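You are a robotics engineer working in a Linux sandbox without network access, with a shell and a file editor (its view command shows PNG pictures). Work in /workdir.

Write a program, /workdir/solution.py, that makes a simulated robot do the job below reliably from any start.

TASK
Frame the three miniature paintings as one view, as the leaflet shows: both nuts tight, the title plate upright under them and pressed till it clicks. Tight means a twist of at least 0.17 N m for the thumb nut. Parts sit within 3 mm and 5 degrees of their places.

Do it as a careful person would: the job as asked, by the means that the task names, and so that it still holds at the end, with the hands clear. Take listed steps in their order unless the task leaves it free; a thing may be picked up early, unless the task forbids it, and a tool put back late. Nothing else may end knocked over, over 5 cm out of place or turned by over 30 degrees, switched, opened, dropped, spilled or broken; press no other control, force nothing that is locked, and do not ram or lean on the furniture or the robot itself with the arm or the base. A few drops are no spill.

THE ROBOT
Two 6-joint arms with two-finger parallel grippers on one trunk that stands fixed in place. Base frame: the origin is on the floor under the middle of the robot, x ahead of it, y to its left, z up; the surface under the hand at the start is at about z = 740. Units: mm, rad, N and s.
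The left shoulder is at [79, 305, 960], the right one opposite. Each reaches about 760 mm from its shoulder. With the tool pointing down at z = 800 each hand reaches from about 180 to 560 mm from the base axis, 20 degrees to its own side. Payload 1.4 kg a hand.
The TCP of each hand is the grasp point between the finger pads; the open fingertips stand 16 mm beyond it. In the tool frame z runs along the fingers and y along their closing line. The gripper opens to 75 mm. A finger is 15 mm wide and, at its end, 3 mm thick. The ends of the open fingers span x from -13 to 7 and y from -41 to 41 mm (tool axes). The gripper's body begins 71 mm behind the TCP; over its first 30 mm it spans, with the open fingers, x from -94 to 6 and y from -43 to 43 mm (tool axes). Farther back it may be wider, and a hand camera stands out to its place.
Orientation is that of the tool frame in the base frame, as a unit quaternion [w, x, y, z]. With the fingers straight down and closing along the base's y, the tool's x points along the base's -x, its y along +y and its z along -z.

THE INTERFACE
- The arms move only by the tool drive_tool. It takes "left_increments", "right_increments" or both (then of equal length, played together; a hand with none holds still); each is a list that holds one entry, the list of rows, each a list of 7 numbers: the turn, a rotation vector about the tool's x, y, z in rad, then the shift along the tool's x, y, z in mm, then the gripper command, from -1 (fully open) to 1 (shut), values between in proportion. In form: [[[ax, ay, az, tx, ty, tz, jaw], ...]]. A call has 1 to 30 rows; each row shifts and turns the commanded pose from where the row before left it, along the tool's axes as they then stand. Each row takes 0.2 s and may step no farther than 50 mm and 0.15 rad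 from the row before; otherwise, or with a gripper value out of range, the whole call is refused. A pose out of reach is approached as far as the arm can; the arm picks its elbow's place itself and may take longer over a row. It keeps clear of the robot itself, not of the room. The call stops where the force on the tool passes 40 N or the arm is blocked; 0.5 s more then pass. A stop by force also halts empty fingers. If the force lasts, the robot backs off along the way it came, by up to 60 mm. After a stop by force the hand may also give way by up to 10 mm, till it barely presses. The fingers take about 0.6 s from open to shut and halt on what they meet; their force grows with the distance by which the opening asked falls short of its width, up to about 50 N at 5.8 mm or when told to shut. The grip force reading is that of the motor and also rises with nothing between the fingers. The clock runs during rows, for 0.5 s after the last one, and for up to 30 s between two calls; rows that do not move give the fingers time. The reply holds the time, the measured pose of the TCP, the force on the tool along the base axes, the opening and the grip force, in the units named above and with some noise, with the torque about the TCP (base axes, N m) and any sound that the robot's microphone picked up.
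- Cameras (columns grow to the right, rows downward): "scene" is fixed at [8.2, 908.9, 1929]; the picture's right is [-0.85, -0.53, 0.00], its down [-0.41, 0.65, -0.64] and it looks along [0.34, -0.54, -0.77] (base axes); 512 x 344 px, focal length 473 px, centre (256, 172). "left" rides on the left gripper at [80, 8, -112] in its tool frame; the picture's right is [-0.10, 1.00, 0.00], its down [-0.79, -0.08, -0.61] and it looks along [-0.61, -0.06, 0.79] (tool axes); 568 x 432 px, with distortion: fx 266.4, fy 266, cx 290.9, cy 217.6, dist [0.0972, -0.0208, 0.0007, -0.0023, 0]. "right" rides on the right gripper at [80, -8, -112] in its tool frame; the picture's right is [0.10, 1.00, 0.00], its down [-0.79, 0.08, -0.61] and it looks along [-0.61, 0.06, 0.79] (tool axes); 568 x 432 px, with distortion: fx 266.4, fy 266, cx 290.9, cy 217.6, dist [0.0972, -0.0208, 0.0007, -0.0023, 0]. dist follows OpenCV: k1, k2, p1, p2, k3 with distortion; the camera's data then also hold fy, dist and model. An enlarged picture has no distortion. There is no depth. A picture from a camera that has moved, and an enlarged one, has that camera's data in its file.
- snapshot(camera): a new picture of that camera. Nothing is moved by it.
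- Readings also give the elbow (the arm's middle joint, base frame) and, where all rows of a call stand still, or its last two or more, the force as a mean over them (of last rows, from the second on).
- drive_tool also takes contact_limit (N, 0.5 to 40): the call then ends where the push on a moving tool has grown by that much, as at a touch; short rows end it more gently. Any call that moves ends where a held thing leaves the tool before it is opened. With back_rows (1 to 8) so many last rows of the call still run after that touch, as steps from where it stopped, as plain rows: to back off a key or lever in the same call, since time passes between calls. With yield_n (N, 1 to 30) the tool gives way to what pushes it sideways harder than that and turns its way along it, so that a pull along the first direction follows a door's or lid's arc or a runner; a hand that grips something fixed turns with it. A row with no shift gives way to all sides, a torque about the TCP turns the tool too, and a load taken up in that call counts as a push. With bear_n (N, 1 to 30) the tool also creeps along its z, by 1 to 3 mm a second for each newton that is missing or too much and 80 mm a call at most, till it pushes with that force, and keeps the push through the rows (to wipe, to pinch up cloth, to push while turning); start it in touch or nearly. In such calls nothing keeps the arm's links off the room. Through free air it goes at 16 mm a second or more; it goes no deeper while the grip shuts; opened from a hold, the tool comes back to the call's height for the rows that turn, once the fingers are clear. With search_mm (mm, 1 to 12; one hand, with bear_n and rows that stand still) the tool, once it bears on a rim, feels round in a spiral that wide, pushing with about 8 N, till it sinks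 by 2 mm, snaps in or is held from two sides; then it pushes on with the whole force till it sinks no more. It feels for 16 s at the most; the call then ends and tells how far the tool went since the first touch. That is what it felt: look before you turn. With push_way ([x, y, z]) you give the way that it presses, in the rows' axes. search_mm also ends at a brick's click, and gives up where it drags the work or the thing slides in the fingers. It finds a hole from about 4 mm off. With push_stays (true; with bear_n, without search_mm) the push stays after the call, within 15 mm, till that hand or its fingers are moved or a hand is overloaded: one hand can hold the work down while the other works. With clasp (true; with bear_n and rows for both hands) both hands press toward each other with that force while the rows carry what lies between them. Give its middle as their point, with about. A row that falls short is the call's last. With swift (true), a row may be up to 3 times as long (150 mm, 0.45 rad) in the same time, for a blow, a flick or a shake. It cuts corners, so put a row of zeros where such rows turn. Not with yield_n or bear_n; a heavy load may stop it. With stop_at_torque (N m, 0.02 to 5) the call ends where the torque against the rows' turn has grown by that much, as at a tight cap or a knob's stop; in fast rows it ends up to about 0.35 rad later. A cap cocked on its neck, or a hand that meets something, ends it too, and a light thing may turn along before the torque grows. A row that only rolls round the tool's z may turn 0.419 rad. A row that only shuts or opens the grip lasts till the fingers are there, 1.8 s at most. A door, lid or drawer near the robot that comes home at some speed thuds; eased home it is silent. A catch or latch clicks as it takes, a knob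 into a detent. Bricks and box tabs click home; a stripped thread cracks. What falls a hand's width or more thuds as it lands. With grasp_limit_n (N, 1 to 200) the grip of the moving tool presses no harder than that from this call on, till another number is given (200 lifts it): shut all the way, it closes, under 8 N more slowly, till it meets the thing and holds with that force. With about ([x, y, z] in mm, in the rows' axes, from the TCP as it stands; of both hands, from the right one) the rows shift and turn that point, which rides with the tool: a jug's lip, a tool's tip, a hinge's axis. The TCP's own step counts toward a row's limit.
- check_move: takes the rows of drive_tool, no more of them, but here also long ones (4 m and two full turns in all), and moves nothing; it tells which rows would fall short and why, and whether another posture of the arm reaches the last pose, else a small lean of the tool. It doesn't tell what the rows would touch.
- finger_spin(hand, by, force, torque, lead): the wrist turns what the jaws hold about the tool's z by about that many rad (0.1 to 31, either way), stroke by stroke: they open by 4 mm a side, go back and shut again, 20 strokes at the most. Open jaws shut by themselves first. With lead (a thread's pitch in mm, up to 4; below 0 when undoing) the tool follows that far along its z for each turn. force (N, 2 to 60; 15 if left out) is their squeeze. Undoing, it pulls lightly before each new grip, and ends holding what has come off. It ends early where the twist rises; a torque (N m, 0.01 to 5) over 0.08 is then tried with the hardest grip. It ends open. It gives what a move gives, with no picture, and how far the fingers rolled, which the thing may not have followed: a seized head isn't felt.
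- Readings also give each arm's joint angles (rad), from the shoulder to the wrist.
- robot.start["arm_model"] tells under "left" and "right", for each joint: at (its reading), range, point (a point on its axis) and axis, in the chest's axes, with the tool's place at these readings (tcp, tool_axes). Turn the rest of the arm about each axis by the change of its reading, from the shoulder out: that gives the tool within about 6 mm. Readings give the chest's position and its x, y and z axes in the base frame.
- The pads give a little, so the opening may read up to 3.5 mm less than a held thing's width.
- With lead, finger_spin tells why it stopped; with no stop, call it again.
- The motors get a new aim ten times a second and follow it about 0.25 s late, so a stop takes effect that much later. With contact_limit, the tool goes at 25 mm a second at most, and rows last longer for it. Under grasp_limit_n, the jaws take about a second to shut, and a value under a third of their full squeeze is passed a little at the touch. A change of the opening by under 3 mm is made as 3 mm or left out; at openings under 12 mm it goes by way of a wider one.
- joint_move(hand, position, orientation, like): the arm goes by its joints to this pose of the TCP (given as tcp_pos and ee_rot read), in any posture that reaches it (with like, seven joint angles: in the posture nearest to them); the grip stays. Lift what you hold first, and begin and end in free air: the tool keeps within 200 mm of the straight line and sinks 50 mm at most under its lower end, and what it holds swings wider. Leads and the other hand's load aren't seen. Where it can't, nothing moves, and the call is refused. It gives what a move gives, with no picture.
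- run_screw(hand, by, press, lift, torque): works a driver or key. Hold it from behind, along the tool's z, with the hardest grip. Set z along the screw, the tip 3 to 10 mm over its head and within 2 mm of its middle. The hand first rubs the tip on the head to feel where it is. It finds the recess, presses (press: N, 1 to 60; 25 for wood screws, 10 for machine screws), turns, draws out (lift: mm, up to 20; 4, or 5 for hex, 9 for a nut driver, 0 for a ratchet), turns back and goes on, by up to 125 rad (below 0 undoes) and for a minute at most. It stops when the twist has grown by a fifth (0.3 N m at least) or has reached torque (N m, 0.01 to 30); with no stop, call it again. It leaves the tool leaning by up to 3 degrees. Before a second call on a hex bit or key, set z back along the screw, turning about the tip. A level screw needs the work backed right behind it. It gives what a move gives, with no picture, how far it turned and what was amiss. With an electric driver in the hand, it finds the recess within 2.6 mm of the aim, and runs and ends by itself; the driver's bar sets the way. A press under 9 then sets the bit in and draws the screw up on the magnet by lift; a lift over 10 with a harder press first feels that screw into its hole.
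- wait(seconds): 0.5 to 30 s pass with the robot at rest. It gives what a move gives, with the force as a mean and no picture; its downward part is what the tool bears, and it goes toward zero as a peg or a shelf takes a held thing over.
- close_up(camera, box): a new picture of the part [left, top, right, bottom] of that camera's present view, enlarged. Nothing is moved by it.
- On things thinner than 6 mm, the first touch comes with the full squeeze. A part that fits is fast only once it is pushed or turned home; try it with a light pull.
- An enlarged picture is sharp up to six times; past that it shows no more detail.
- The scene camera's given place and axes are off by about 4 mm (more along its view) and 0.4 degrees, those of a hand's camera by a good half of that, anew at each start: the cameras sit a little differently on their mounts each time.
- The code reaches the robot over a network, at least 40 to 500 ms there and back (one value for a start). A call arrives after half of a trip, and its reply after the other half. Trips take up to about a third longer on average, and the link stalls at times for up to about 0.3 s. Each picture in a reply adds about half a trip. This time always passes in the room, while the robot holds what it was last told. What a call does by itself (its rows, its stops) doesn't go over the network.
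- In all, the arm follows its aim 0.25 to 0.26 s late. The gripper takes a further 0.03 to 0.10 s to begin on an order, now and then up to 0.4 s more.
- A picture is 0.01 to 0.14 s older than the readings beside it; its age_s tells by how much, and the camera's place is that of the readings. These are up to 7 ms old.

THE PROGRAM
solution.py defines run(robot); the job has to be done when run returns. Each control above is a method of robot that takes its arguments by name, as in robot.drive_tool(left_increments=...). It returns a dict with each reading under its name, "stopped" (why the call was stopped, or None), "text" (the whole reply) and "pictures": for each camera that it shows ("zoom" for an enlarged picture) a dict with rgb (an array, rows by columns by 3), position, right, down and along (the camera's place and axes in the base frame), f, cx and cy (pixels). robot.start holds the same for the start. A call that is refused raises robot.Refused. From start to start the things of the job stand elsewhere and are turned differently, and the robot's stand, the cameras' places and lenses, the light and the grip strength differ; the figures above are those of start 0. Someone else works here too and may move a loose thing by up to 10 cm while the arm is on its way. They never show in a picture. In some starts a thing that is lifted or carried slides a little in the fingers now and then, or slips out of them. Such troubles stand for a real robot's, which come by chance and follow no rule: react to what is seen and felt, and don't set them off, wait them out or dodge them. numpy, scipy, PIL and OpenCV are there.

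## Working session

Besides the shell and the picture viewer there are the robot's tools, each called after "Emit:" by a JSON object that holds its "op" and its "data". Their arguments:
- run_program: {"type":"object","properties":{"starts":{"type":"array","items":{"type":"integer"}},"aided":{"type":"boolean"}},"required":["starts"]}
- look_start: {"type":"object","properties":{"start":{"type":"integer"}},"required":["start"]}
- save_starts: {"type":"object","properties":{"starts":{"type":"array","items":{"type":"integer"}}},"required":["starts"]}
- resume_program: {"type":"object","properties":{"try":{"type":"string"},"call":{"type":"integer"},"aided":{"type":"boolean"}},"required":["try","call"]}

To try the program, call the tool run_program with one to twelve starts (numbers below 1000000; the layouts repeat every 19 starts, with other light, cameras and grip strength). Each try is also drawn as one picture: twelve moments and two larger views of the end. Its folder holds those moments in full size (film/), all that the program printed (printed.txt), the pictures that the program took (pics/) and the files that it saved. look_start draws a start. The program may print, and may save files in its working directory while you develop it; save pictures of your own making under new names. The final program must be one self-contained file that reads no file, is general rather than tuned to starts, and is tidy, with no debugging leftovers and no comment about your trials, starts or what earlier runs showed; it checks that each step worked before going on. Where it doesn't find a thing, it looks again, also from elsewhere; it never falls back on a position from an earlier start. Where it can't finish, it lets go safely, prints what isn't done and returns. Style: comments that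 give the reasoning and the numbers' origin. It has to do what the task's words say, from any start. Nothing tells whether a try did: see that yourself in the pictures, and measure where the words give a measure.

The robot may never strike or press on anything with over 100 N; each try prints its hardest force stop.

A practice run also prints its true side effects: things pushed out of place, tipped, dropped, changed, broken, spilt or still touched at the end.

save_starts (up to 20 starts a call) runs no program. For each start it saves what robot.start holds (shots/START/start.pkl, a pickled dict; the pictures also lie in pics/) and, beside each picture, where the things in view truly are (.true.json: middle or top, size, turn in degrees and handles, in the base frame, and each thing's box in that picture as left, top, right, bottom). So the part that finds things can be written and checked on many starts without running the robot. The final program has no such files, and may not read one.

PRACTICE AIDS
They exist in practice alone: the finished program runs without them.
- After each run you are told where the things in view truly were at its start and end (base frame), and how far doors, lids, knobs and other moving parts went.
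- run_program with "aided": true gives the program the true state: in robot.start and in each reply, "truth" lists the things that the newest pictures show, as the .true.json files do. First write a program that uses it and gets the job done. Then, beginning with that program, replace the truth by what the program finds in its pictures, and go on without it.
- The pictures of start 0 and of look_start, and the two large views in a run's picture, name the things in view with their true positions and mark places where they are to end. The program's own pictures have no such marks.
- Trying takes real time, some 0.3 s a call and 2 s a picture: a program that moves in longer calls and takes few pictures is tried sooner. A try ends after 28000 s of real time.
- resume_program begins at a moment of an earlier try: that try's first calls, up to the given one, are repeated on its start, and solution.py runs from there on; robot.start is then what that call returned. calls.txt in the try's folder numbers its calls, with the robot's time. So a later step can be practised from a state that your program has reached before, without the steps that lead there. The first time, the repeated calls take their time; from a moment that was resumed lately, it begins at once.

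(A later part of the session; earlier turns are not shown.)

```bash
cd /workdir && ls . src dev exp runs && cat build.py && cat src/a_math.py src/b_kin.py
```

```text
.:
build.py
dev
exp
mont.py
pics
runs
shots
solution.py
src
start0
v

dev:
__pycache__
base.py
geom.py
geom2.py
hooks.py
layouts.pkl
lib.py
util.py
vis.py

exp:
survey.py

runs:
002_start1
003_start2
004_start2
005_start2
006_start2
006_start6
006_start7
007_start2
007_start6
007_start7
008_start2
009_start2
009_start7
010_start2
011_start19
011_start20
011_start21
011_start22
011_start23
011_start24
011_start25
011_start26
011_start27
011_start28
012_start31
012_start33

src:
a_math.py
b_kin.py
c_vision.py
d_shapes.py
e_arm.py
f_table.py
#!/usr/bin/env python
"""build.py [final | EXPERIMENT]: joins src/*.py into solution.py; dev lines (#dev) are dropped in the final build."""
import glob,sys,re
mode=sys.argv[1] if len(sys.argv)>1 else 'dev'
text='\n\n'.join(open(f).read() for f in sorted(glob.glob('/workdir/src/*.py')))
if mode=='final': text=''.join(l for l in text.splitlines(True) if not l.rstrip().endswith('#dev'))
else:
    text+='\n\n'+open('/workdir/dev/hooks.py').read()
    if mode not in('dev','lib'): text+='\n\n'+open(f'/workdir/exp/{mode}.py').read()
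open('/workdir/dev/lib.py' if mode=='lib' else '/workdir/solution.py','w').write(text)
compile(text,'solution.py','exec')
import itertools

import cv2
import numpy as np
from scipy.spatial import ConvexHull
from scipy.spatial.transform import Rotation

# Units are mm, rad, N and s. Poses are 4x4 matrices; most helpers take stacks of them too.

DEG = np.pi / 180
UP = np.array([0.0, 0.0, 1.0])
DOWN = np.diag([-1.0, 1.0, -1.0, 1.0])  # the tool pointing down and closing along y


def shift(x=0.0, y=0.0, z=0.0):
    x, y, z = np.broadcast_arrays(x, y, z)
    T = np.tile(np.eye(4), x.shape + (1, 1))
    T[..., 0, 3], T[..., 1, 3], T[..., 2, 3] = x, y, z
    return T


def turn(axis, angle):
    """Rotation about axis 0 (x), 1 (y) or 2 (z)."""
    angle = np.asarray(angle, float)
    T = np.tile(np.eye(4), angle.shape + (1, 1))
    i, j = (axis + 1) % 3, (axis + 2) % 3
    T[..., i, i] = T[..., j, j] = np.cos(angle)
    T[..., j, i] = np.sin(angle)
    T[..., i, j] = -np.sin(angle)
    return T


def inv(T):
    out = np.array(T, float)
    out[..., :3, :3] = np.swapaxes(T[..., :3, :3], -1, -2)
    out[..., :3, 3] = -np.einsum('...ji,...j->...i', T[..., :3, :3], T[..., :3, 3])
    return out


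def apply(T, points):
    """Points (n, 3) moved by a pose, or by each of a stack of poses; or one point (3,)."""
    points = np.asarray(points, float)
    if points.ndim == 1:
        return T[..., :3, :3] @ points + T[..., :3, 3]
    return points @ np.swapaxes(T[..., :3, :3], -1, -2) + T[..., None, :3, 3]


def twist(d):
    """The pose of six numbers: a shift and a rotation vector."""
    d = np.asarray(d, float)
    T = shift(d[..., 0], d[..., 1], d[..., 2])
    T[..., :3, :3] = Rotation.from_rotvec(d[..., 3:]).as_matrix()
    return T


def untwist(T):
    return np.concatenate([T[..., :3, 3], Rotation.from_matrix(T[..., :3, :3]).as_rotvec()], -1)


def length(v):
    return np.linalg.norm(v, axis=-1)


def unit(v):
    return v / (length(v)[..., None] + 1e-12)


def wrap(angle):
    return (angle + np.pi) % (2 * np.pi) - np.pi


def heading(T):
    return np.arctan2(T[..., 1, 0], T[..., 0, 0])


def tilt(T):
    return np.arccos(np.clip(T[..., 2, 2], -1, 1))


def grid(*axes):
    """All combinations of the axes' values, as one flat array for each axis."""
    return [a.ravel() for a in np.meshgrid(*axes, indexing='ij')]
# ---------------------------------------------------------------------------------------------
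# The arm's geometry. Link lengths and joint ranges are those of robot.start['arm_model'].
# Joints: base turn, shoulder, elbow, wrist pitch, wrist swing, roll.

UPPER_ARM = 264.0
FOREARM, FOREARM_BEND = np.hypot(245.0, 60.0), np.arctan2(60.0, 245.0)
STRETCH = UPPER_ARM + FOREARM
JOINT_AXES = (2, 1, 1, 1, 0, 2)
JOINT_LOW = np.array([-2.5, -1.53, 0.04, -1.53, -1.53, -2.055])
JOINT_HIGH = np.array([2.5, 2.05, 3.05, 1.53, 1.53, 2.055])
LINKS = [np.eye(4), shift(20), shift(z=UPPER_ARM) @ turn(1, -np.pi / 2),
         shift(245, 0, 60) @ turn(1, -np.pi / 2), shift(z=-74), np.eye(4)]
FLANGE = shift(-44, 0, -166.3) @ DOWN
# Rough link masses (joint, centre, kg) of such an arm; they only give the sag its pattern.
MASSES = [(1, (0, 0, 132), 1.47), (2, (122, 0, 55), 0.98), (3, (0, 0, -55), 0.47),
          (4, (0, 0, -30), 0.4), (5, (-10, 0, -80), 0.8)]


def joint_frames(q):
    frames, T = [], np.eye(4)
    for j in range(6):
        T = T @ LINKS[j] @ turn(JOINT_AXES[j], q[..., j])
        frames.append(T)
    return frames


def forward(q):
    """The tool's pose from the foot of the arm."""
    return joint_frames(q)[-1] @ FLANGE


def inverse(T):
    """Joint angles for tool poses from the foot of the arm, and the stretch left (mm)."""
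    R = T[..., :3, :3]
    wrist = T[..., :3, 3] - 44 * R[..., 0] - 166.3 * R[..., 2]
    base = np.arctan2(wrist[..., 1], wrist[..., 0])
    local = turn(2, -base) @ T
    swing = np.arcsin(np.clip(local[..., 1, 2], -1, 1))
    pitch = np.arctan2(local[..., 0, 2], -local[..., 2, 2])
    roll = heading(turn(0, -swing) @ turn(1, pitch) @ local @ DOWN)
    out = length(wrist[..., :2]) - 20 - 74 * np.sin(pitch)
    up = wrist[..., 2] + 74 * np.cos(pitch)
    far = np.hypot(out, up)
    d = np.clip(far, 20, STRETCH - 1e-6)
    rise = np.arccos((UPPER_ARM ** 2 + d * d - FOREARM ** 2) / (2 * UPPER_ARM * d))
    bend = np.arccos((UPPER_ARM ** 2 + FOREARM ** 2 - d * d) / (2 * UPPER_ARM * FOREARM))
    shoulder = np.pi / 2 - np.arctan2(up, out) - rise
    elbow = np.pi - bend + FOREARM_BEND
    q = np.stack([base, shoulder, elbow, np.pi - pitch - shoulder - elbow, swing, roll], -1)
    return q, STRETCH - far


def weight_torques(q):
    """The torque (N m) that the arm's own weight puts on each joint."""
    frames, torques = joint_frames(q), np.zeros(q.shape)
    for link, centre, mass in MASSES:
        place = apply(frames[link], centre)
        for j in range(1, link + 1):
            lever, axis = place - frames[j][..., :3, 3], frames[j][..., :3, JOINT_AXES[j]]
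            torques[..., j] += 9.81e-3 * mass * (lever[..., 0] * axis[..., 1] - lever[..., 1] * axis[..., 0])
    return torques
```

```bash
cd /workdir && cat src/c_vision.py src/d_shapes.py
```

```text
# ---------------------------------------------------------------------------------------------
# Seeing. A thing is a union of convex solids. Its pose is found by laying the edges that it
# should show over the picture and sliding them onto the colour steps that are there.

# Typical colours in even light. Only the direction of a step between two of them is used, in
# log-chroma, which a camera's colour cast and exposure leave alone. None: colour not foreseeable.
PAINTS = dict(table=(112, 160, 135), wood=(228, 197, 145), card=(208, 205, 197), rail=(130, 80, 60),
              brass=(160, 130, 35), steel=(170, 175, 185), white=(235, 235, 235), yellow=(245, 210, 60),
              blue=(50, 110, 210), green=(50, 160, 65), hole=None, finger=None)
PAINT = {name: i for i, name in enumerate(PAINTS)}
CHROMA = unit(np.array([[1, -1, 0], [0.5, 0.5, -1]])).T


def log_colour(rgb):
    return np.log(np.asarray(rgb, np.float32) + 20)  # the offset keeps the grain of dark pixels small


TINT = np.array([log_colour(c) @ CHROMA if c else (np.nan, np.nan) for c in PAINTS.values()])


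class Solid:
    """The convex hull of some points. Each edge is kept with the normals of its two faces."""

    def __init__(self, points, paint):
        points = np.array(points, float)
        hull = ConvexHull(points)
        self.paint = PAINT[paint]
        self.points = points[hull.vertices]
        self.planes = hull.equations[np.unique(hull.equations.round(4) + 0.0, axis=0, return_index=True)[1]]
        self.middle = (points.min(0) + points.max(0)) / 2
        self.radius = length(points - self.middle).max()
        found = []
        for i, (corners, beside) in enumerate(zip(hull.simplices, hull.neighbors)):
            for k in range(3):
                a, b = hull.equations[i, :3], hull.equations[beside[k], :3]
                if beside[k] > i and a @ b < 0.9999:
                    found.append([points[corners[k - 1]], points[corners[k - 2]], a, b])
        self.edges = np.array(found).reshape(-1, 4, 3)


def box(x, y, size, low, high, paint, bevel=0.0):
    levels = (low, 0), (high - bevel, 0), (high, bevel)
    return Solid([(x + i * (size[0] / 2 - b), y + j * (size[1] / 2 - b), z)
                  for z, b in levels for i in (-1, 1) for j in (-1, 1)], paint)


def peg(x, y, width, low, high, paint, bevel=(0.0, 0.0), sides=16):
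    levels = (low, 0), (high - bevel[1], 0), (high, bevel[0])
    grow = 2 / (1 + np.cos(np.pi / sides))  # the polygon's mean radius is then the circle's
    return Solid([(x + grow * (width / 2 - b) * np.cos(a), y + grow * (width / 2 - b) * np.sin(a), z)
                  for z, b in levels for a in np.arange(sides) * 2 * np.pi / sides], paint)


class Shape:
    def __init__(self, solids):
        self.solids = solids
        self.edges = np.concatenate([s.edges for s in solids])
        points = np.concatenate([s.points for s in solids])
        self.low, self.high = points.min(0), points.max(0)
        self.corners = np.array(list(itertools.product(*zip(self.low, self.high))))


def cast(rays, bodies):
    """Distance, paint, normal and body number of what unit rays from the origin hit first.
    Behind all bodies lies the table."""
    n = len(rays)
    distance, paint = np.full(n, 1e6), np.full(n, PAINT['table'])
    normal, body = np.zeros((n, 3)), np.full(n, -1)
    for number, (shape, T) in enumerate(bodies):
        origin, ways = inv(T)[:3, 3], rays @ T[:3, :3]
        for solid in shape.solids:
            to = solid.middle - origin
            i = np.flatnonzero(to @ to - (ways @ to) ** 2 < solid.radius ** 2)
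            if not len(i):
                continue
            rate = ways[i] @ solid.planes[:, :3].T + 1e-12
            t = -(solid.planes[:, :3] @ origin + solid.planes[:, 3]) / rate
            entries = np.where(rate < 0, t, -1e9)
            face, entry = entries.argmax(1), entries.max(1)
            hit = (entry < np.where(rate > 0, t, 1e9).min(1)) & (entry > 0) & (entry < distance[i])
            i = i[hit]
            distance[i], paint[i], body[i] = entry[hit], solid.paint, number
            normal[i] = solid.planes[face[hit], :3] @ T[:3, :3].T
    return distance, paint, normal, body


class View:
    """A picture, the pose of its camera, and a mask of what the gripper hides."""

    def __init__(self, picture):
        self.picture = picture
        rgb = np.asarray(picture['rgb'])
        self.height, self.width = rgb.shape[:2]
        self.f = picture['f']
        self.image = cv2.GaussianBlur(rgb.astype(np.float32), (0, 0), 0.7)
        self.free = np.ones(rgb.shape[:2], np.float32)
        u, _, v = np.linalg.svd(np.array([picture[k] for k in ('right', 'down', 'along')], float).T)
        self.table_chroma = None
        self.pose = shift(*picture['position'])
        self.pose[:3, :3] = u @ v

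    def pixels(self, points):
        """Where points given in the camera's frame lie in the picture."""
        p, z = self.picture, np.maximum(points[..., 2], 1.0)
        x, y = points[..., 0] / z, points[..., 1] / z
        if p.get('dist') is not None:
            k1, k2, p1, p2, k3 = p['dist']
            r = np.minimum(x * x + y * y, 2.5)  # the lens model folds back beyond the picture's corners
            g = 1 + r * (k1 + r * (k2 + r * k3))
            x, y = x * g + 2 * p1 * x * y + p2 * (r + 2 * x * x), y * g + p1 * (r + 2 * y * y) + 2 * p2 * x * y
        return np.stack([p['cx'] + p['f'] * x, p['cy'] + p.get('fy', p['f']) * y], -1) - 0.5

    def project(self, points):
        return self.pixels(apply(inv(self.pose), points))

    def sample(self, uv, image=None):
        """Values at a table (rows, columns, 2) of pixel places; 0 outside the picture."""
        uv = np.clip(uv, -9, 9999).astype(np.float32)
        return cv2.remap(self.image if image is None else image, uv[..., 0], uv[..., 1], cv2.INTER_LINEAR)

    def shows(self, uv):
        if not uv.size:
            return np.zeros(uv.shape[:-1], bool)
        return self.sample(np.atleast_3d(uv.T).T if uv.ndim < 3 else uv, self.free).reshape(uv.shape[:-1]) > 0.99

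    def hide(self, hulls, margin):
        """Masks convex hulls given in the camera's frame, with a margin in pixels."""
        mask = np.zeros(self.free.shape, np.uint8)
        for points in hulls:
            points = (points[:, None] + points).reshape(-1, 3) / 2  # midpoints follow the lens's bend
            uv = np.clip(self.pixels(points[points[:, 2] > 15]), -9000, 9000)
            if len(uv):
                cv2.fillConvexPoly(mask, cv2.convexHull(uv.astype(np.int32)), 1)
        self.free[cv2.distanceTransform(1 - mask, cv2.DIST_L2, 3) <= margin] = 0


class Outline:
    """Points, some `gap` pixels apart, on the edges that a shape shows among other bodies."""

    def __init__(self, view, shape, T, others, gap):
        bodies = [(s, inv(view.pose) @ M) for s, M in [(shape, T), *others]]
        M = bodies[0][1]
        a, b = apply(M, shape.edges[:, 0]), apply(M, shape.edges[:, 1])
        n1, n2 = shape.edges[:, 2] @ M[:3, :3].T, shape.edges[:, 3] @ M[:3, :3].T
        seen1, seen2 = (a * n1).sum(1) < 0, (a * n2).sum(1) < 0
        keep = (seen1 ^ seen2) | (seen1 & seen2 & ((n1 * n2).sum(1) < 0.5))  # silhouettes and sharp creases
        a, b = a[keep], b[keep]
        nearest = np.maximum(np.minimum(a[:, 2], b[:, 2]), 90)
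        counts = np.clip(np.ceil(2 * length(b - a) * view.f / nearest / gap), 1, 600).astype(int)
        edge = np.repeat(np.arange(len(a)), counts)
        step = (b - a)[edge] / counts[edge, None]
        X = a[edge] + step * (np.arange(len(edge)) - (np.cumsum(counts) - counts)[edge] + 0.5)[:, None]
        uv, along = view.pixels(X), view.pixels(X + step / 2) - view.pixels(X - step / 2)
        run = np.cumsum(np.minimum(length(along) / gap * np.where(counts[edge] > 2, 1, 1.5), 1))
        keep = (np.diff(np.floor(run), prepend=0) > 0) & (X[:, 2] > 20)
        keep[keep] = view.shows(uv[keep])
        X, uv, along, step = X[keep], uv[keep], unit(along[keep]), step[keep]
        across = np.stack([-along[:, 1], along[:, 0]], 1)

        # Two rays, just either side of each point, tell if it is in sight and what meets there.
        ray, far, spread = unit(X), length(X), 1.2 / view.f
        side = unit(np.cross(ray, step))
        side *= spread * np.sign(((view.pixels(X + side) - uv) * across).sum(1))[:, None]
        (da, db), (pa, pb), (na, nb), (ba, bb) = (
            np.split(v, 2) for v in cast(unit(np.concatenate([ray + side, ray - side])), bodies))
        slack = 6 * spread * far + 0.3
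        own = ((ba == 0) & (abs(da - far) < slack)) | ((bb == 0) & (abs(db - far) < slack))
        marked = (pa != pb) | ((na * nb).sum(1) < 0.6) | (abs(da - db) > 2 * slack + 2)
        keep = own & marked & (np.minimum(da, db) > far - slack)
        tint = np.nan_to_num(TINT[pa] - TINT[pb])[keep]
        self.view, self.gap = view, gap
        self.points, self.uv, self.across = apply(inv(M), X[keep]), uv[keep], across[keep]
        self.tint = unit(tint) * (length(tint) > 0.12)[:, None]
        self.weight = np.where(pa == pb, 0.4, 1.0)[keep]  # mere shading is the weaker witness

    def response(self, a, b, which=slice(None)):
        """How much the step from colours b to colours a (points, tries, 3) is the one foreseen."""
        step = log_colour(a) - log_colour(b)
        light, colour = abs(step.mean(-1)), step @ CHROMA.astype(np.float32)
        tint = self.tint[which, None]
        along = (colour * tint).sum(-1)
        # A step in brightness alone, as at a shadow's edge, counts little where a colour step is due.
        return np.where(tint.any(-1), np.maximum(along + np.minimum(0.35 * light, 0.03 + abs(along)), 0),
                        0.6 * np.hypot(light, length(colour)))

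    def steps(self, reach):
        """Offsets and strengths (0..1) of the five best colour steps across each point."""
        offsets = np.arange(-reach - 1, reach + 2.0)
        line = self.uv[:, None] + offsets[:, None] * self.across[:, None]
        aside = self.across[:, None, ::-1] * [1, -1] * self.gap / 3
        colours = sum(self.view.sample(line + k * aside) for k in (-1, 0, 1)) / 3
        free = self.view.shows(line)
        r = self.response(colours[:, 2:], colours[:, :-2]) * (free[:, 2:] & free[:, :-2])
        before, here, after = r[:, :-2], r[:, 1:-1], r[:, 2:]
        strength = np.where((here >= before) & (here > after), here, 0)
        strength = np.maximum(strength - 0.7 * np.median(r, axis=1, keepdims=True), 0)  # less the grain
        place = offsets[2:-2] + 0.5 * (before - after) / np.minimum(before - 2 * here + after, -1e-9)
        best = np.argsort(-strength, 1)[:, :5]
        place, s = np.take_along_axis(place, best, 1), np.take_along_axis(strength, best, 1)
        return place, s * s / (s * s + 0.05 ** 2) * np.sqrt(np.minimum(s / 0.3, 1))

    def jacobian(self, T, pivot):
        """Pixels that each point moves across its edge for a twist of the pivot frame."""
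        small = np.array([1e-2] * 3 + [1e-4] * 3)
        moved = inv(self.view.pose) @ pivot @ twist(np.vstack([np.zeros(6), np.diag(small)])) @ inv(pivot) @ T
        uv = self.view.pixels(apply(moved, self.points))
        return ((uv[1:] - uv[0]) * self.across).sum(-1).T / small


class Fit:
    """pose; score, the share of the foreseen edges that are there; support, their number;
    info, the information that they give on a twist of the pivot frame."""

    def __init__(self, pose, score=0.0, support=0.0, info=None, outlines=(), hits=None):
        self.pose, self.score, self.support, self.info = pose, score, support, info
        self.outlines, self.hits = outlines, hits


def refine(views, shape, T, spread, others=(), pivot=None, start=None, reaches=(12, 6, 3), gap=6):
    """The pose near T that fits best. spread: how far it may be off along the pivot's six axes."""
    pivot = T if pivot is None else pivot
    prior = np.diag(np.asarray(spread, float) ** -2)
    pose = T if start is None else start
    for reach in reaches:
        outlines = [o for o in (Outline(v, shape, pose, others, gap) for v in views) if len(o.uv)]
        if not outlines:
            return Fit(pose)
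        so_far = untwist(inv(pivot) @ pose @ inv(T) @ pivot)
        frame = pivot @ twist(so_far)
        J = np.concatenate([o.jacobian(pose, frame) for o in outlines])
        weight = np.concatenate([o.weight for o in outlines])
        place, strength = (np.concatenate(v) for v in zip(*[o.steps(reach + 3) for o in outlines]))
        d = np.zeros(6)
        # Each point is drawn to the steps near it; "near" narrows as the fit settles.
        for near in np.geomspace(reach / 2, max(reach / 6, 0.6), 6):
            off = place - (J @ d)[:, None]
            pull = strength * np.exp(-0.5 * (off / near) ** 2)
            total = pull.sum(1)
            weighted = J.T * (weight * total / (total + 0.08) / (2 * near) ** 2)
            info = weighted @ J
            d += np.linalg.solve(info + prior, weighted @ ((pull * off).sum(1) / (total + 1e-9)) - prior @ (so_far + d))
        pose = frame @ twist(d) @ inv(frame) @ pose
    hits = (strength * np.exp(-0.5 * (place - (J @ d)[:, None]) ** 2)).max(1)
    return Fit(pose, weight @ hits / weight.sum(), weight @ hits, info, outlines, hits)


def search(view, shape, T, offsets, others=(), pivot=None, keep=3, blur=2.0):
    """The few best, and clearly different, of the poses T moved by twists of the pivot."""
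    pivot = T if pivot is None else pivot
    outline = Outline(view, shape, T, others, 10)
    if len(outline.uv) < 5:
        return []
    some = np.linspace(0, len(outline.uv) - 1, min(140, len(outline.uv))).astype(int)
    image = cv2.GaussianBlur(view.image, (0, 0), 0.7 * blur)
    poses = pivot @ twist(offsets) @ inv(pivot) @ T
    across, scores, marks = outline.across[some, None] * blur, [], []
    for batch in np.array_split(poses, len(poses) // 2000 + 1):
        uv = view.pixels(apply(inv(view.pose) @ batch, outline.points[some])).swapaxes(0, 1)
        a, b = uv + across, uv - across
        r = outline.response(view.sample(a, image), view.sample(b, image), some) * (view.shows(a) & view.shows(b))
        scores.append(outline.weight[some] @ (r / (r + 0.1)))
        marks.append(uv[::len(uv) // 8 + 1])
    scores, marks, best = np.concatenate(scores), np.concatenate(marks, 1), []
    while len(best) < keep and scores.max() > 0:
        k = scores.argmax()
        best.append(poses[k])
        scores[length(marks - marks[:, k:k + 1]).mean(0) < 3 * blur] = 0
    return best


def planar(reach, step, angles=(0.0,)):
    """Twists that cover a square of the xy plane, each with the given turns about z."""
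    side = np.arange(-reach, reach + 1e-6, step)
    x, y, angle = grid(side, side, angles)
    return np.stack([x, y, 0 * x, 0 * x, 0 * x, angle], -1)
# ---------------------------------------------------------------------------------------------
# The things, as measured in close pictures. Each has its origin in the middle of its underside.

# The board's x runs from the left painting to the right one, its y from the title to the sky.
BOARD_TOP = 14.0
STUD_X, STUD_TOP, DOWEL_Y, DOWEL_TOP = 140.0, 47.3, 54.0, 37.0
BLOCK_X, BLOCK_TOP = 76.0, 22.3


def board_shape():
    solids = [box(0, 0, (341.7, 169.9), 0, 5.7, 'wood', 0.5), box(0, 0, (302, 130), 5.7, BOARD_TOP, 'card')]
    solids += [box(k * BLOCK_X, 0, (49.2, 29.2), BOARD_TOP, BLOCK_TOP, 'wood', 1.5) for k in (-1, 0, 1)]
    for i in (-1, 1):
        solids.append(peg(i * STUD_X, 0, 5.4, BOARD_TOP, STUD_TOP, 'brass', (1, 2)))
        for j in (-1, 1):
            solids += [peg(i * STUD_X, j * DOWEL_Y, 7.6, BOARD_TOP, DOWEL_TOP, 'wood', (1.1, 2.5)),
                       box(i * 159.3, j * 58.2, (15.6, 46), 5.7, 12.3, 'wood', 0.5),
                       box(i * 136.3, j * 73.3, (30, 15.6), 5.7, 12.3, 'wood', 0.5),
                       peg(i * 159, j * 73, 6, 12.3, 12.8, 'steel')]
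    return Shape(solids)


BOARD = board_shape()

RAIL_WIDTH, RAIL_HEIGHT, LAP = 22.0, 20.0, 10.0


def hole(x, width, z):
    return peg(x, 0, width, z - 0.5, z + 0.05, 'hole')


def long_rail(marked):
    solids = [box(0, 0, (302, RAIL_WIDTH), 0, LAP, 'rail'), box(0, 0, (258, RAIL_WIDTH), LAP, RAIL_HEIGHT, 'rail')]
    solids += [hole(i * STUD_X, 9, LAP) for i in (-1, 1)]
    if marked:
        solids += [box(0, 0, (24, 15), 19.5, RAIL_HEIGHT + 0.1, 'white')] + [hole(x, 5, RAIL_HEIGHT) for x in (-17, 17)]
    return Shape(solids)


PLAIN_RAIL, MARKED_RAIL = long_rail(False), long_rail(True)
SHORT_RAIL = Shape([box(0, 0, (130, RAIL_WIDTH), LAP, RAIL_HEIGHT, 'rail'), box(0, 0, (86, RAIL_WIDTH), 0, LAP, 'rail'),
                    hole(0, 6.8, RAIL_HEIGHT)] + [hole(j * DOWEL_Y, 9, RAIL_HEIGHT) for j in (-1, 1)])
PAINTINGS = {paint: Shape([box(0, 0, (70, 50), 0, 16, paint)]) for paint in ('yellow', 'blue', 'green')}
NUT = Shape([peg(0, 0, 24, 0, 14, 'brass', sides=24), hole(0, 6, 14)])
PLATE = Shape([box(0, 0, (48, 15), 6, 10, 'brass')] + [peg(x, 0, 4, 0, 6, 'brass') for x in (-17, 17)])
REST = Shape([box(0, 0, (70, 40), 0, 6, 'wood'), box(0, 0, (54, 14), 6, 16, 'wood')])

# A finger's sections from its tip back, in the tool's frame: z, x from, x to, y from, y to
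# (y from the pad's face outward).
FINGER = [(16, -4.7, 7.2, 0, 2.85), (-6, -29.9, 7, 1.75, 6.9), (-45, -66.1, 7, 4.6, 33.2), (-64, -92, 7, 4.6, 33.2)]


def finger_hulls(opening):
    """Three hulls for each finger, the two tips first."""
    return [np.array([(x, side * (opening / 2 + y), z) for z, back, front, inner, outer in FINGER[k:k + 2]
                      for x in (back, front) for y in (inner, outer)])
            for k in range(len(FINGER) - 1) for side in (-1, 1)]


GRIPPER_BODY = np.array(list(itertools.product((-94, 7), (-66, 66), (-59, -112))), float)
```

```bash
cd /workdir && cat src/e_arm.py src/f_table.py
```

```text
# ---------------------------------------------------------------------------------------------
# An arm, with a model of how its readings differ from the truth. The world frame is the
# board's: its origin on the table under the board's middle, x to the right, y away from the robot.

TABLE_HEIGHT = 740.0
OFFSETS, SAG, FOOT, MOUNT = slice(0, 6), slice(6, 12), slice(12, 18), slice(18, 24)
# Expected size of the errors. The joints' zero points are off, most at the wrist; joints sag
# (rad per N m); the foot's place is free, as the board defines the frame; the camera sits off.
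ERROR_MEAN = np.r_[np.zeros(6), np.array([0, 0.03, 0.03, 0.3, 0.55, 0]) * DEG, np.zeros(12)]
ERROR_SPREAD = np.r_[np.array([0.3, 0.8, 0.8, 3, 3, 3]) * DEG, np.array([1e-3, 0.06, 0.06, 0.25, 0.3, 1e-3]) * DEG,
                     50, 50, 25, 0.3 * DEG, 0.9 * DEG, 5 * DEG, 2.4, 2.4, 2.4, [0.25 * DEG] * 3]
UNEXPLAINED = np.diag([0.5] * 3 + [0.12 * DEG] * 3) ** 2  # what such a model leaves over, at the tool


class Arm:
    def __init__(self, robot, name):
        self.robot, self.name = robot, name
        start = robot.start
        model = start['arm_model'][name]
        chest = np.array(start['chest position']).round()
        self.foot = shift(*(chest + np.r_[model['point'][0][:2], model['point'][1][2]]))
        self.stand = turn(2, np.pi / 2) @ shift(-500, 0, -TABLE_HEIGHT) @ self.foot  # until the board is found
        self.outward = np.sign(self.foot[1, 3])
        self.take(start)
        self.aim = self.foot @ forward(self.q)  # the commanded pose, from which the rows count
        self.jaw = 75.0
        self.mount = inv(self.aim) @ View(start['pictures'][name]).pose
        self.errors = ERROR_MEAN.copy()
        self.prior_mean, self.prior_info = ERROR_MEAN.copy(), np.diag(ERROR_SPREAD ** -2)
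        self.sightings = []
        self.lens = View(start['pictures'][name])
        self.parked = False

    # ----- readings and the error model

    def take(self, reply):
        a, s = reply[self.name + '_joint angles'], -self.outward
        self.q = np.array([s * a[0], a[1], a[3], a[4], s * (np.pi / 2 - a[5]), -s * a[6]])
        self.opening = reply[self.name + '_opening']
        self.reply = reply

    def tool_at(self, q, errors=None):
        e = self.errors if errors is None else errors
        return self.stand @ twist(e[FOOT]) @ forward(q + e[OFFSETS] + e[SAG] * weight_torques(q))

    def camera_in_tool(self, errors=None):
        return twist((self.errors if errors is None else errors)[MOUNT]) @ self.mount

    @property
    def pose(self):
        return self.tool_at(self.q)

    @property
    def base(self):
        return self.stand @ twist(self.errors[FOOT])

    def joints(self, T):
        """The readings at which the tool is truly at T, or as near as the joints allow."""
        true = inverse(inv(self.base) @ T)[0]
        q = true - self.errors[OFFSETS] - self.errors[SAG] * weight_torques(true)
        q[..., 2] = np.maximum(q[..., 2], FOREARM_BEND + 0.03)  # a straight elbow is singular
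        return np.clip(q, JOINT_LOW, JOINT_HIGH)

    def room(self, T):
        """How far poses are from the arm's limits: mm of stretch, a degree of a joint counting as 2."""
        q, stretch = inverse(inv(self.base) @ T)
        margin = np.minimum(*[np.minimum(v - JOINT_LOW, JOINT_HIGH - v) for v in (q, q - self.errors[OFFSETS])])
        return np.minimum(stretch, 2 * margin.min(-1) / DEG)

    def learn(self, view, fit, pivot):
        """Takes in a fit of the board, which truly lies at the origin, and refits the model."""
        info = np.linalg.inv(np.linalg.inv(fit.info + 1e-4 * np.eye(6)) + UNEXPLAINED)
        self.sightings.append((view.q, inv(fit.pose) @ view.pose, inv(view.pose) @ pivot, np.linalg.cholesky(info)))
        q, cameras, pivots, roots = (np.array(v) for v in zip(*self.sightings))

        def misfit(e):
            off = untwist(inv(cameras @ pivots) @ self.tool_at(q, e) @ self.camera_in_tool(e) @ pivots)
            return np.einsum('nij,ni->nj', roots, off)

        for turn_number in range(4):
            r = misfit(self.errors)
            J = np.stack([misfit(self.errors + d) - r for d in np.diag(ERROR_SPREAD * 1e-4)], -1) / (ERROR_SPREAD * 1e-4)
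            # From the second round on, a sighting that disagrees with the rest counts for little.
            trust = 1 / (1 + (turn_number > 0) * (r * r).sum(1) / 30)
            self.errors = self.errors - np.linalg.solve(
                np.einsum('n,nia,nib->ab', trust, J, J) + self.prior_info,
                np.einsum('n,nia,ni->a', trust, J, r) + self.prior_info @ (self.errors - self.prior_mean))
        self.misfit = length(misfit(self.errors))

    def fit_fingers(self, view):
        """Measures how the camera sits on the gripper from where the open fingers show."""
        fingers, tool = Shape([Solid(h, 'finger') for h in finger_hulls(view.opening)[:4]]), self.tool_at(view.q)
        fits = [refine([view], fingers, tool, ERROR_SPREAD[MOUNT], start=guess, reaches=(10, 6, 4, 3))
                for guess in search(view, fingers, tool, planar(9, 0.5), keep=2, blur=3)]
        fit = max(fits, key=lambda f: f.score, default=Fit(tool))
        show_fit(fit, 'fingers')  #dev
        if fit.score < 0.25:
            return False
        self.errors[MOUNT] = self.prior_mean[MOUNT] = untwist(inv(fit.pose) @ tool)
        known = np.linalg.inv(fit.info + self.prior_info[MOUNT, MOUNT]) + np.diag([0.4] * 3 + [0] * 3) ** 2
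        self.prior_info[MOUNT, MOUNT] = np.linalg.inv(known)
        return True

    # ----- pictures

    def place(self, view):
        view.pose = self.tool_at(view.q) @ self.camera_in_tool()
        return view

    def view(self, picture, masked=True):
        view = View(picture)
        self.q = view.q = inverse(inv(self.foot) @ view.pose @ inv(self.mount))[0]
        view.arm, view.opening = self, self.opening
        if masked:
            to_camera = inv(self.camera_in_tool())
            view.hide([apply(to_camera, h) for h in finger_hulls(self.opening) + [GRIPPER_BODY]], 2 + view.f / 90)
        note_view(view)  #dev
        return self.place(view)

    def snapshot(self):
        return self.view(self.robot.snapshot(camera=self.name)['pictures'][self.name])

    def close_up(self, points, most=4.0, masked=True):
        """An enlarged picture of the part of the view that holds these points."""
        size = np.array([self.lens.width, self.lens.height], float)
        uv = np.clip(self.lens.pixels(apply(inv(self.pose @ self.camera_in_tool()), points)), 0, size)
        half = size / 2 * np.clip(((np.ptp(uv, axis=0) + 24) / size).max(), 1 / most, 0.8)
        middle = np.clip((uv.min(0) + uv.max(0)) / 2, half, size - half)
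        reply = self.robot.close_up(camera=self.name, box=np.r_[middle - half, middle + half].tolist())
        return self.view(reply['pictures']['zoom'], masked)

    # ----- motion

    def send(self, aims, jaws=None, **options):
        """Drives through commanded poses, one to a row. Returns why it stopped early, or None."""
        jaws = np.full(len(aims), self.jaw) if jaws is None else jaws
        self.parked = False
        for i in range(0, len(aims), 30):
            part = aims[i:i + 30]
            steps = untwist(inv(np.concatenate([[self.aim], part[:-1]])) @ part)
            rows = np.c_[steps[:, 3:], steps[:, :3], 1 - np.clip(jaws[i:i + 30], 0, 75) / 37.5]
            self.take(self.robot.drive_tool(**{self.name + '_increments': [rows.tolist()]}, **options))
            self.aim, self.jaw = part[-1], jaws[i:i + 30][-1]
            note_call(self, rows, options)  #dev
            if self.reply['stopped']:
                self.aim = self.foot @ forward(self.q)
                return self.reply['stopped']
        return None

    def follow(self, path, speed=40.0, jaw=None, rest=0, **options):
        """Drives through a list of joint readings, `speed` mm a row at most, easing in and out."""
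        path = np.vstack([inverse(inv(self.foot) @ self.aim)[0], path])
        path = np.vstack([np.linspace(a, b, int(abs(b - a).max() / 0.03) + 1, endpoint=False)
                          for a, b in zip(path, path[1:])] + [path[-1]])
        poses = forward(path)
        steps = untwist(inv(poses[:-1]) @ poses[1:])
        # 350 mm to the radian keeps a row's turn under the limit of 0.15 rad at any speed used.
        way = np.r_[0, np.cumsum(np.maximum(length(steps[:, :3]), 350 * length(steps[:, 3:])) + 1e-9)]
        count = int(way[-1] / speed + 0.999) + 2 * (way[-1] > speed)
        pace = np.minimum(np.minimum(np.arange(count) + 1, count - np.arange(count)), 3) if count else np.ones(1)
        marks = np.r_[np.cumsum(pace) / pace.sum() * way[-1], [way[-1]] * rest]
        aims = self.foot @ forward(np.stack([np.interp(marks, way, v) for v in path.T], -1))
        return self.send(aims, None if jaw is None else np.full(len(aims), float(jaw)), **options)
# ---------------------------------------------------------------------------------------------
# A map of the table's colours, from any number of views, in which things are looked for.

# Each colour's log-chroma less the table's in the same picture: middle (u, v) and spread (u, v).
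# v runs from blue to yellow; u runs from green to red, sheared so that sun and shade share it.
COLOURS = dict(table=(0, 0, 0.04, 0.09), card=(0.16, 0, 0.035, 0.08), wood=(0.18, 0.21, 0.035, 0.08),
               rail=(0.27, 0.23, 0.045, 0.13), brass=(0.11, 0.5, 0.05, 0.14), yellow=(-0.03, 0.9, 0.08, 0.28),
               blue=(-0.03, -0.6, 0.08, 0.22), green=(-0.34, 0.1, 0.11, 0.11))
COLOUR = {name: i for i, name in enumerate(COLOURS)}
TABLE_CHROMA = np.array([-0.16, 0.03])  # before a camera's colour cast, which adds up to 0.1


def shear(rgb):
    return log_colour(rgb) @ (CHROMA @ [[1, 0], [-0.3, 1]]).astype(np.float32)


def colour_shares(view, rgb):
    """How much each of these colours from a view belongs to each entry of COLOURS."""
    if view.table_chroma is None:
        all_over = shear(view.image[::4, ::4][view.free[::4, ::4] > 0])
        view.table_chroma = TABLE_CHROMA
        for spread in (0.06, 0.12), (0.04, 0.08), (0.03, 0.06):
            weight = np.exp(-0.5 * (((all_over - view.table_chroma) / spread) ** 2).sum(1))
            view.table_chroma = (weight @ all_over + 30 * view.table_chroma) / (weight.sum() + 30)
    table = np.array(list(COLOURS.values()), np.float32)
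    off = (((shear(rgb) - view.table_chroma.astype(np.float32))[..., None, :] - table[:, :2]) / table[:, 2:]) ** 2
    share = np.exp(-0.5 * off.sum(-1))
    return share / (share.sum(-1, keepdims=True) + 0.01)


class TableMap:
    CELL = 2.5

    def __init__(self, views, middle=(0, 50), reach=(800, 470), height=12.0):
        self.origin = np.subtract(middle, reach)
        x, y = np.meshgrid(*(o + np.arange(0, 2 * r, self.CELL) for o, r in zip(self.origin, reach)))
        self.places = np.stack([x, y, 0 * x + height], -1)
        self.weight, shares = np.zeros(x.shape, np.float32), np.zeros(x.shape + (len(COLOURS),), np.float32)
        for view in views:
            ray = self.places - view.pose[:3, 3]
            steep = -ray[..., 2] / length(ray)
            uv = view.project(self.places)
            seen = view.shows(uv) & (steep > 0.3) & (unit(ray) @ view.pose[:3, 2] > 0.5)
            # Steep and near views count most: in slanting ones a thing's height smears it.
            weight = (steep ** 3 * np.minimum(view.f / length(ray), 1.2))[seen] ** 2
            shares[seen] += weight[:, None] * colour_shares(view, view.sample(uv)[seen])
            self.weight[seen] += weight
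        self.seen = (self.weight > 0).astype(np.float32)
        self.shares = shares / (self.weight[..., None] + 1e-12)

    def share(self, *names):
        return sum(self.shares[..., COLOUR[n]] for n in names)

    def covered(self, shape, T, margin=0.0):
        local = apply(inv(T), self.places)[..., :2]
        return ((local > shape.low[:2] - margin) & (local < shape.high[:2] + margin)).all(-1)

    def match(self, inside, ground, size, angles, keep=2):
        """Scores and poses of rectangles that are `inside` within and have `ground` around them."""
        rows, columns = np.nonzero(cv2.blur(inside, (3, 3)) > 0.4)
        if not len(rows):
            return []
        half = int((np.hypot(*size) / 2 + 24) / self.CELL)
        crop = np.s_[max(rows.min() - half, 0):rows.max() + half, max(columns.min() - half, 0):columns.max() + half]
        x, y = np.meshgrid(*[np.arange(-half, half + 1) * self.CELL] * 2)
        best, best_angle = np.zeros(inside[crop].shape, np.float32), np.zeros(inside[crop].shape)

        def mean(values, mask):
            # What has not been seen counts as a third of a miss.
            total, seen = (cv2.filter2D(v[crop], -1, (mask / mask.sum()).astype(np.float32),
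                                        borderType=cv2.BORDER_CONSTANT) for v in (values, self.seen))
            return total / (seen + (1 - seen) / 3)

        for angle in angles:
            c, s = np.cos(angle), np.sin(angle)
            out = np.maximum(abs(c * x + s * y) - size[0] / 2, abs(c * y - s * x) - size[1] / 2)
            score = mean(inside, out < 0) * np.minimum(mean(ground, (out > 4) & (out < 18)) / 0.9, 1.05)
            best_angle[score > best] = angle
            best = np.maximum(best, score)
        found, places = [], self.places[crop]
        for _ in range(keep):
            k = np.unravel_index(best.argmax(), best.shape)
            found.append((best[k], shift(*places[k][:2]) @ turn(2, best_angle[k])))
            local = abs(apply(inv(found[-1][1]), places)[..., :2])
            best[(local < np.array(size) * [0.8, 0.9]).all(-1)] = 0
        return found
```

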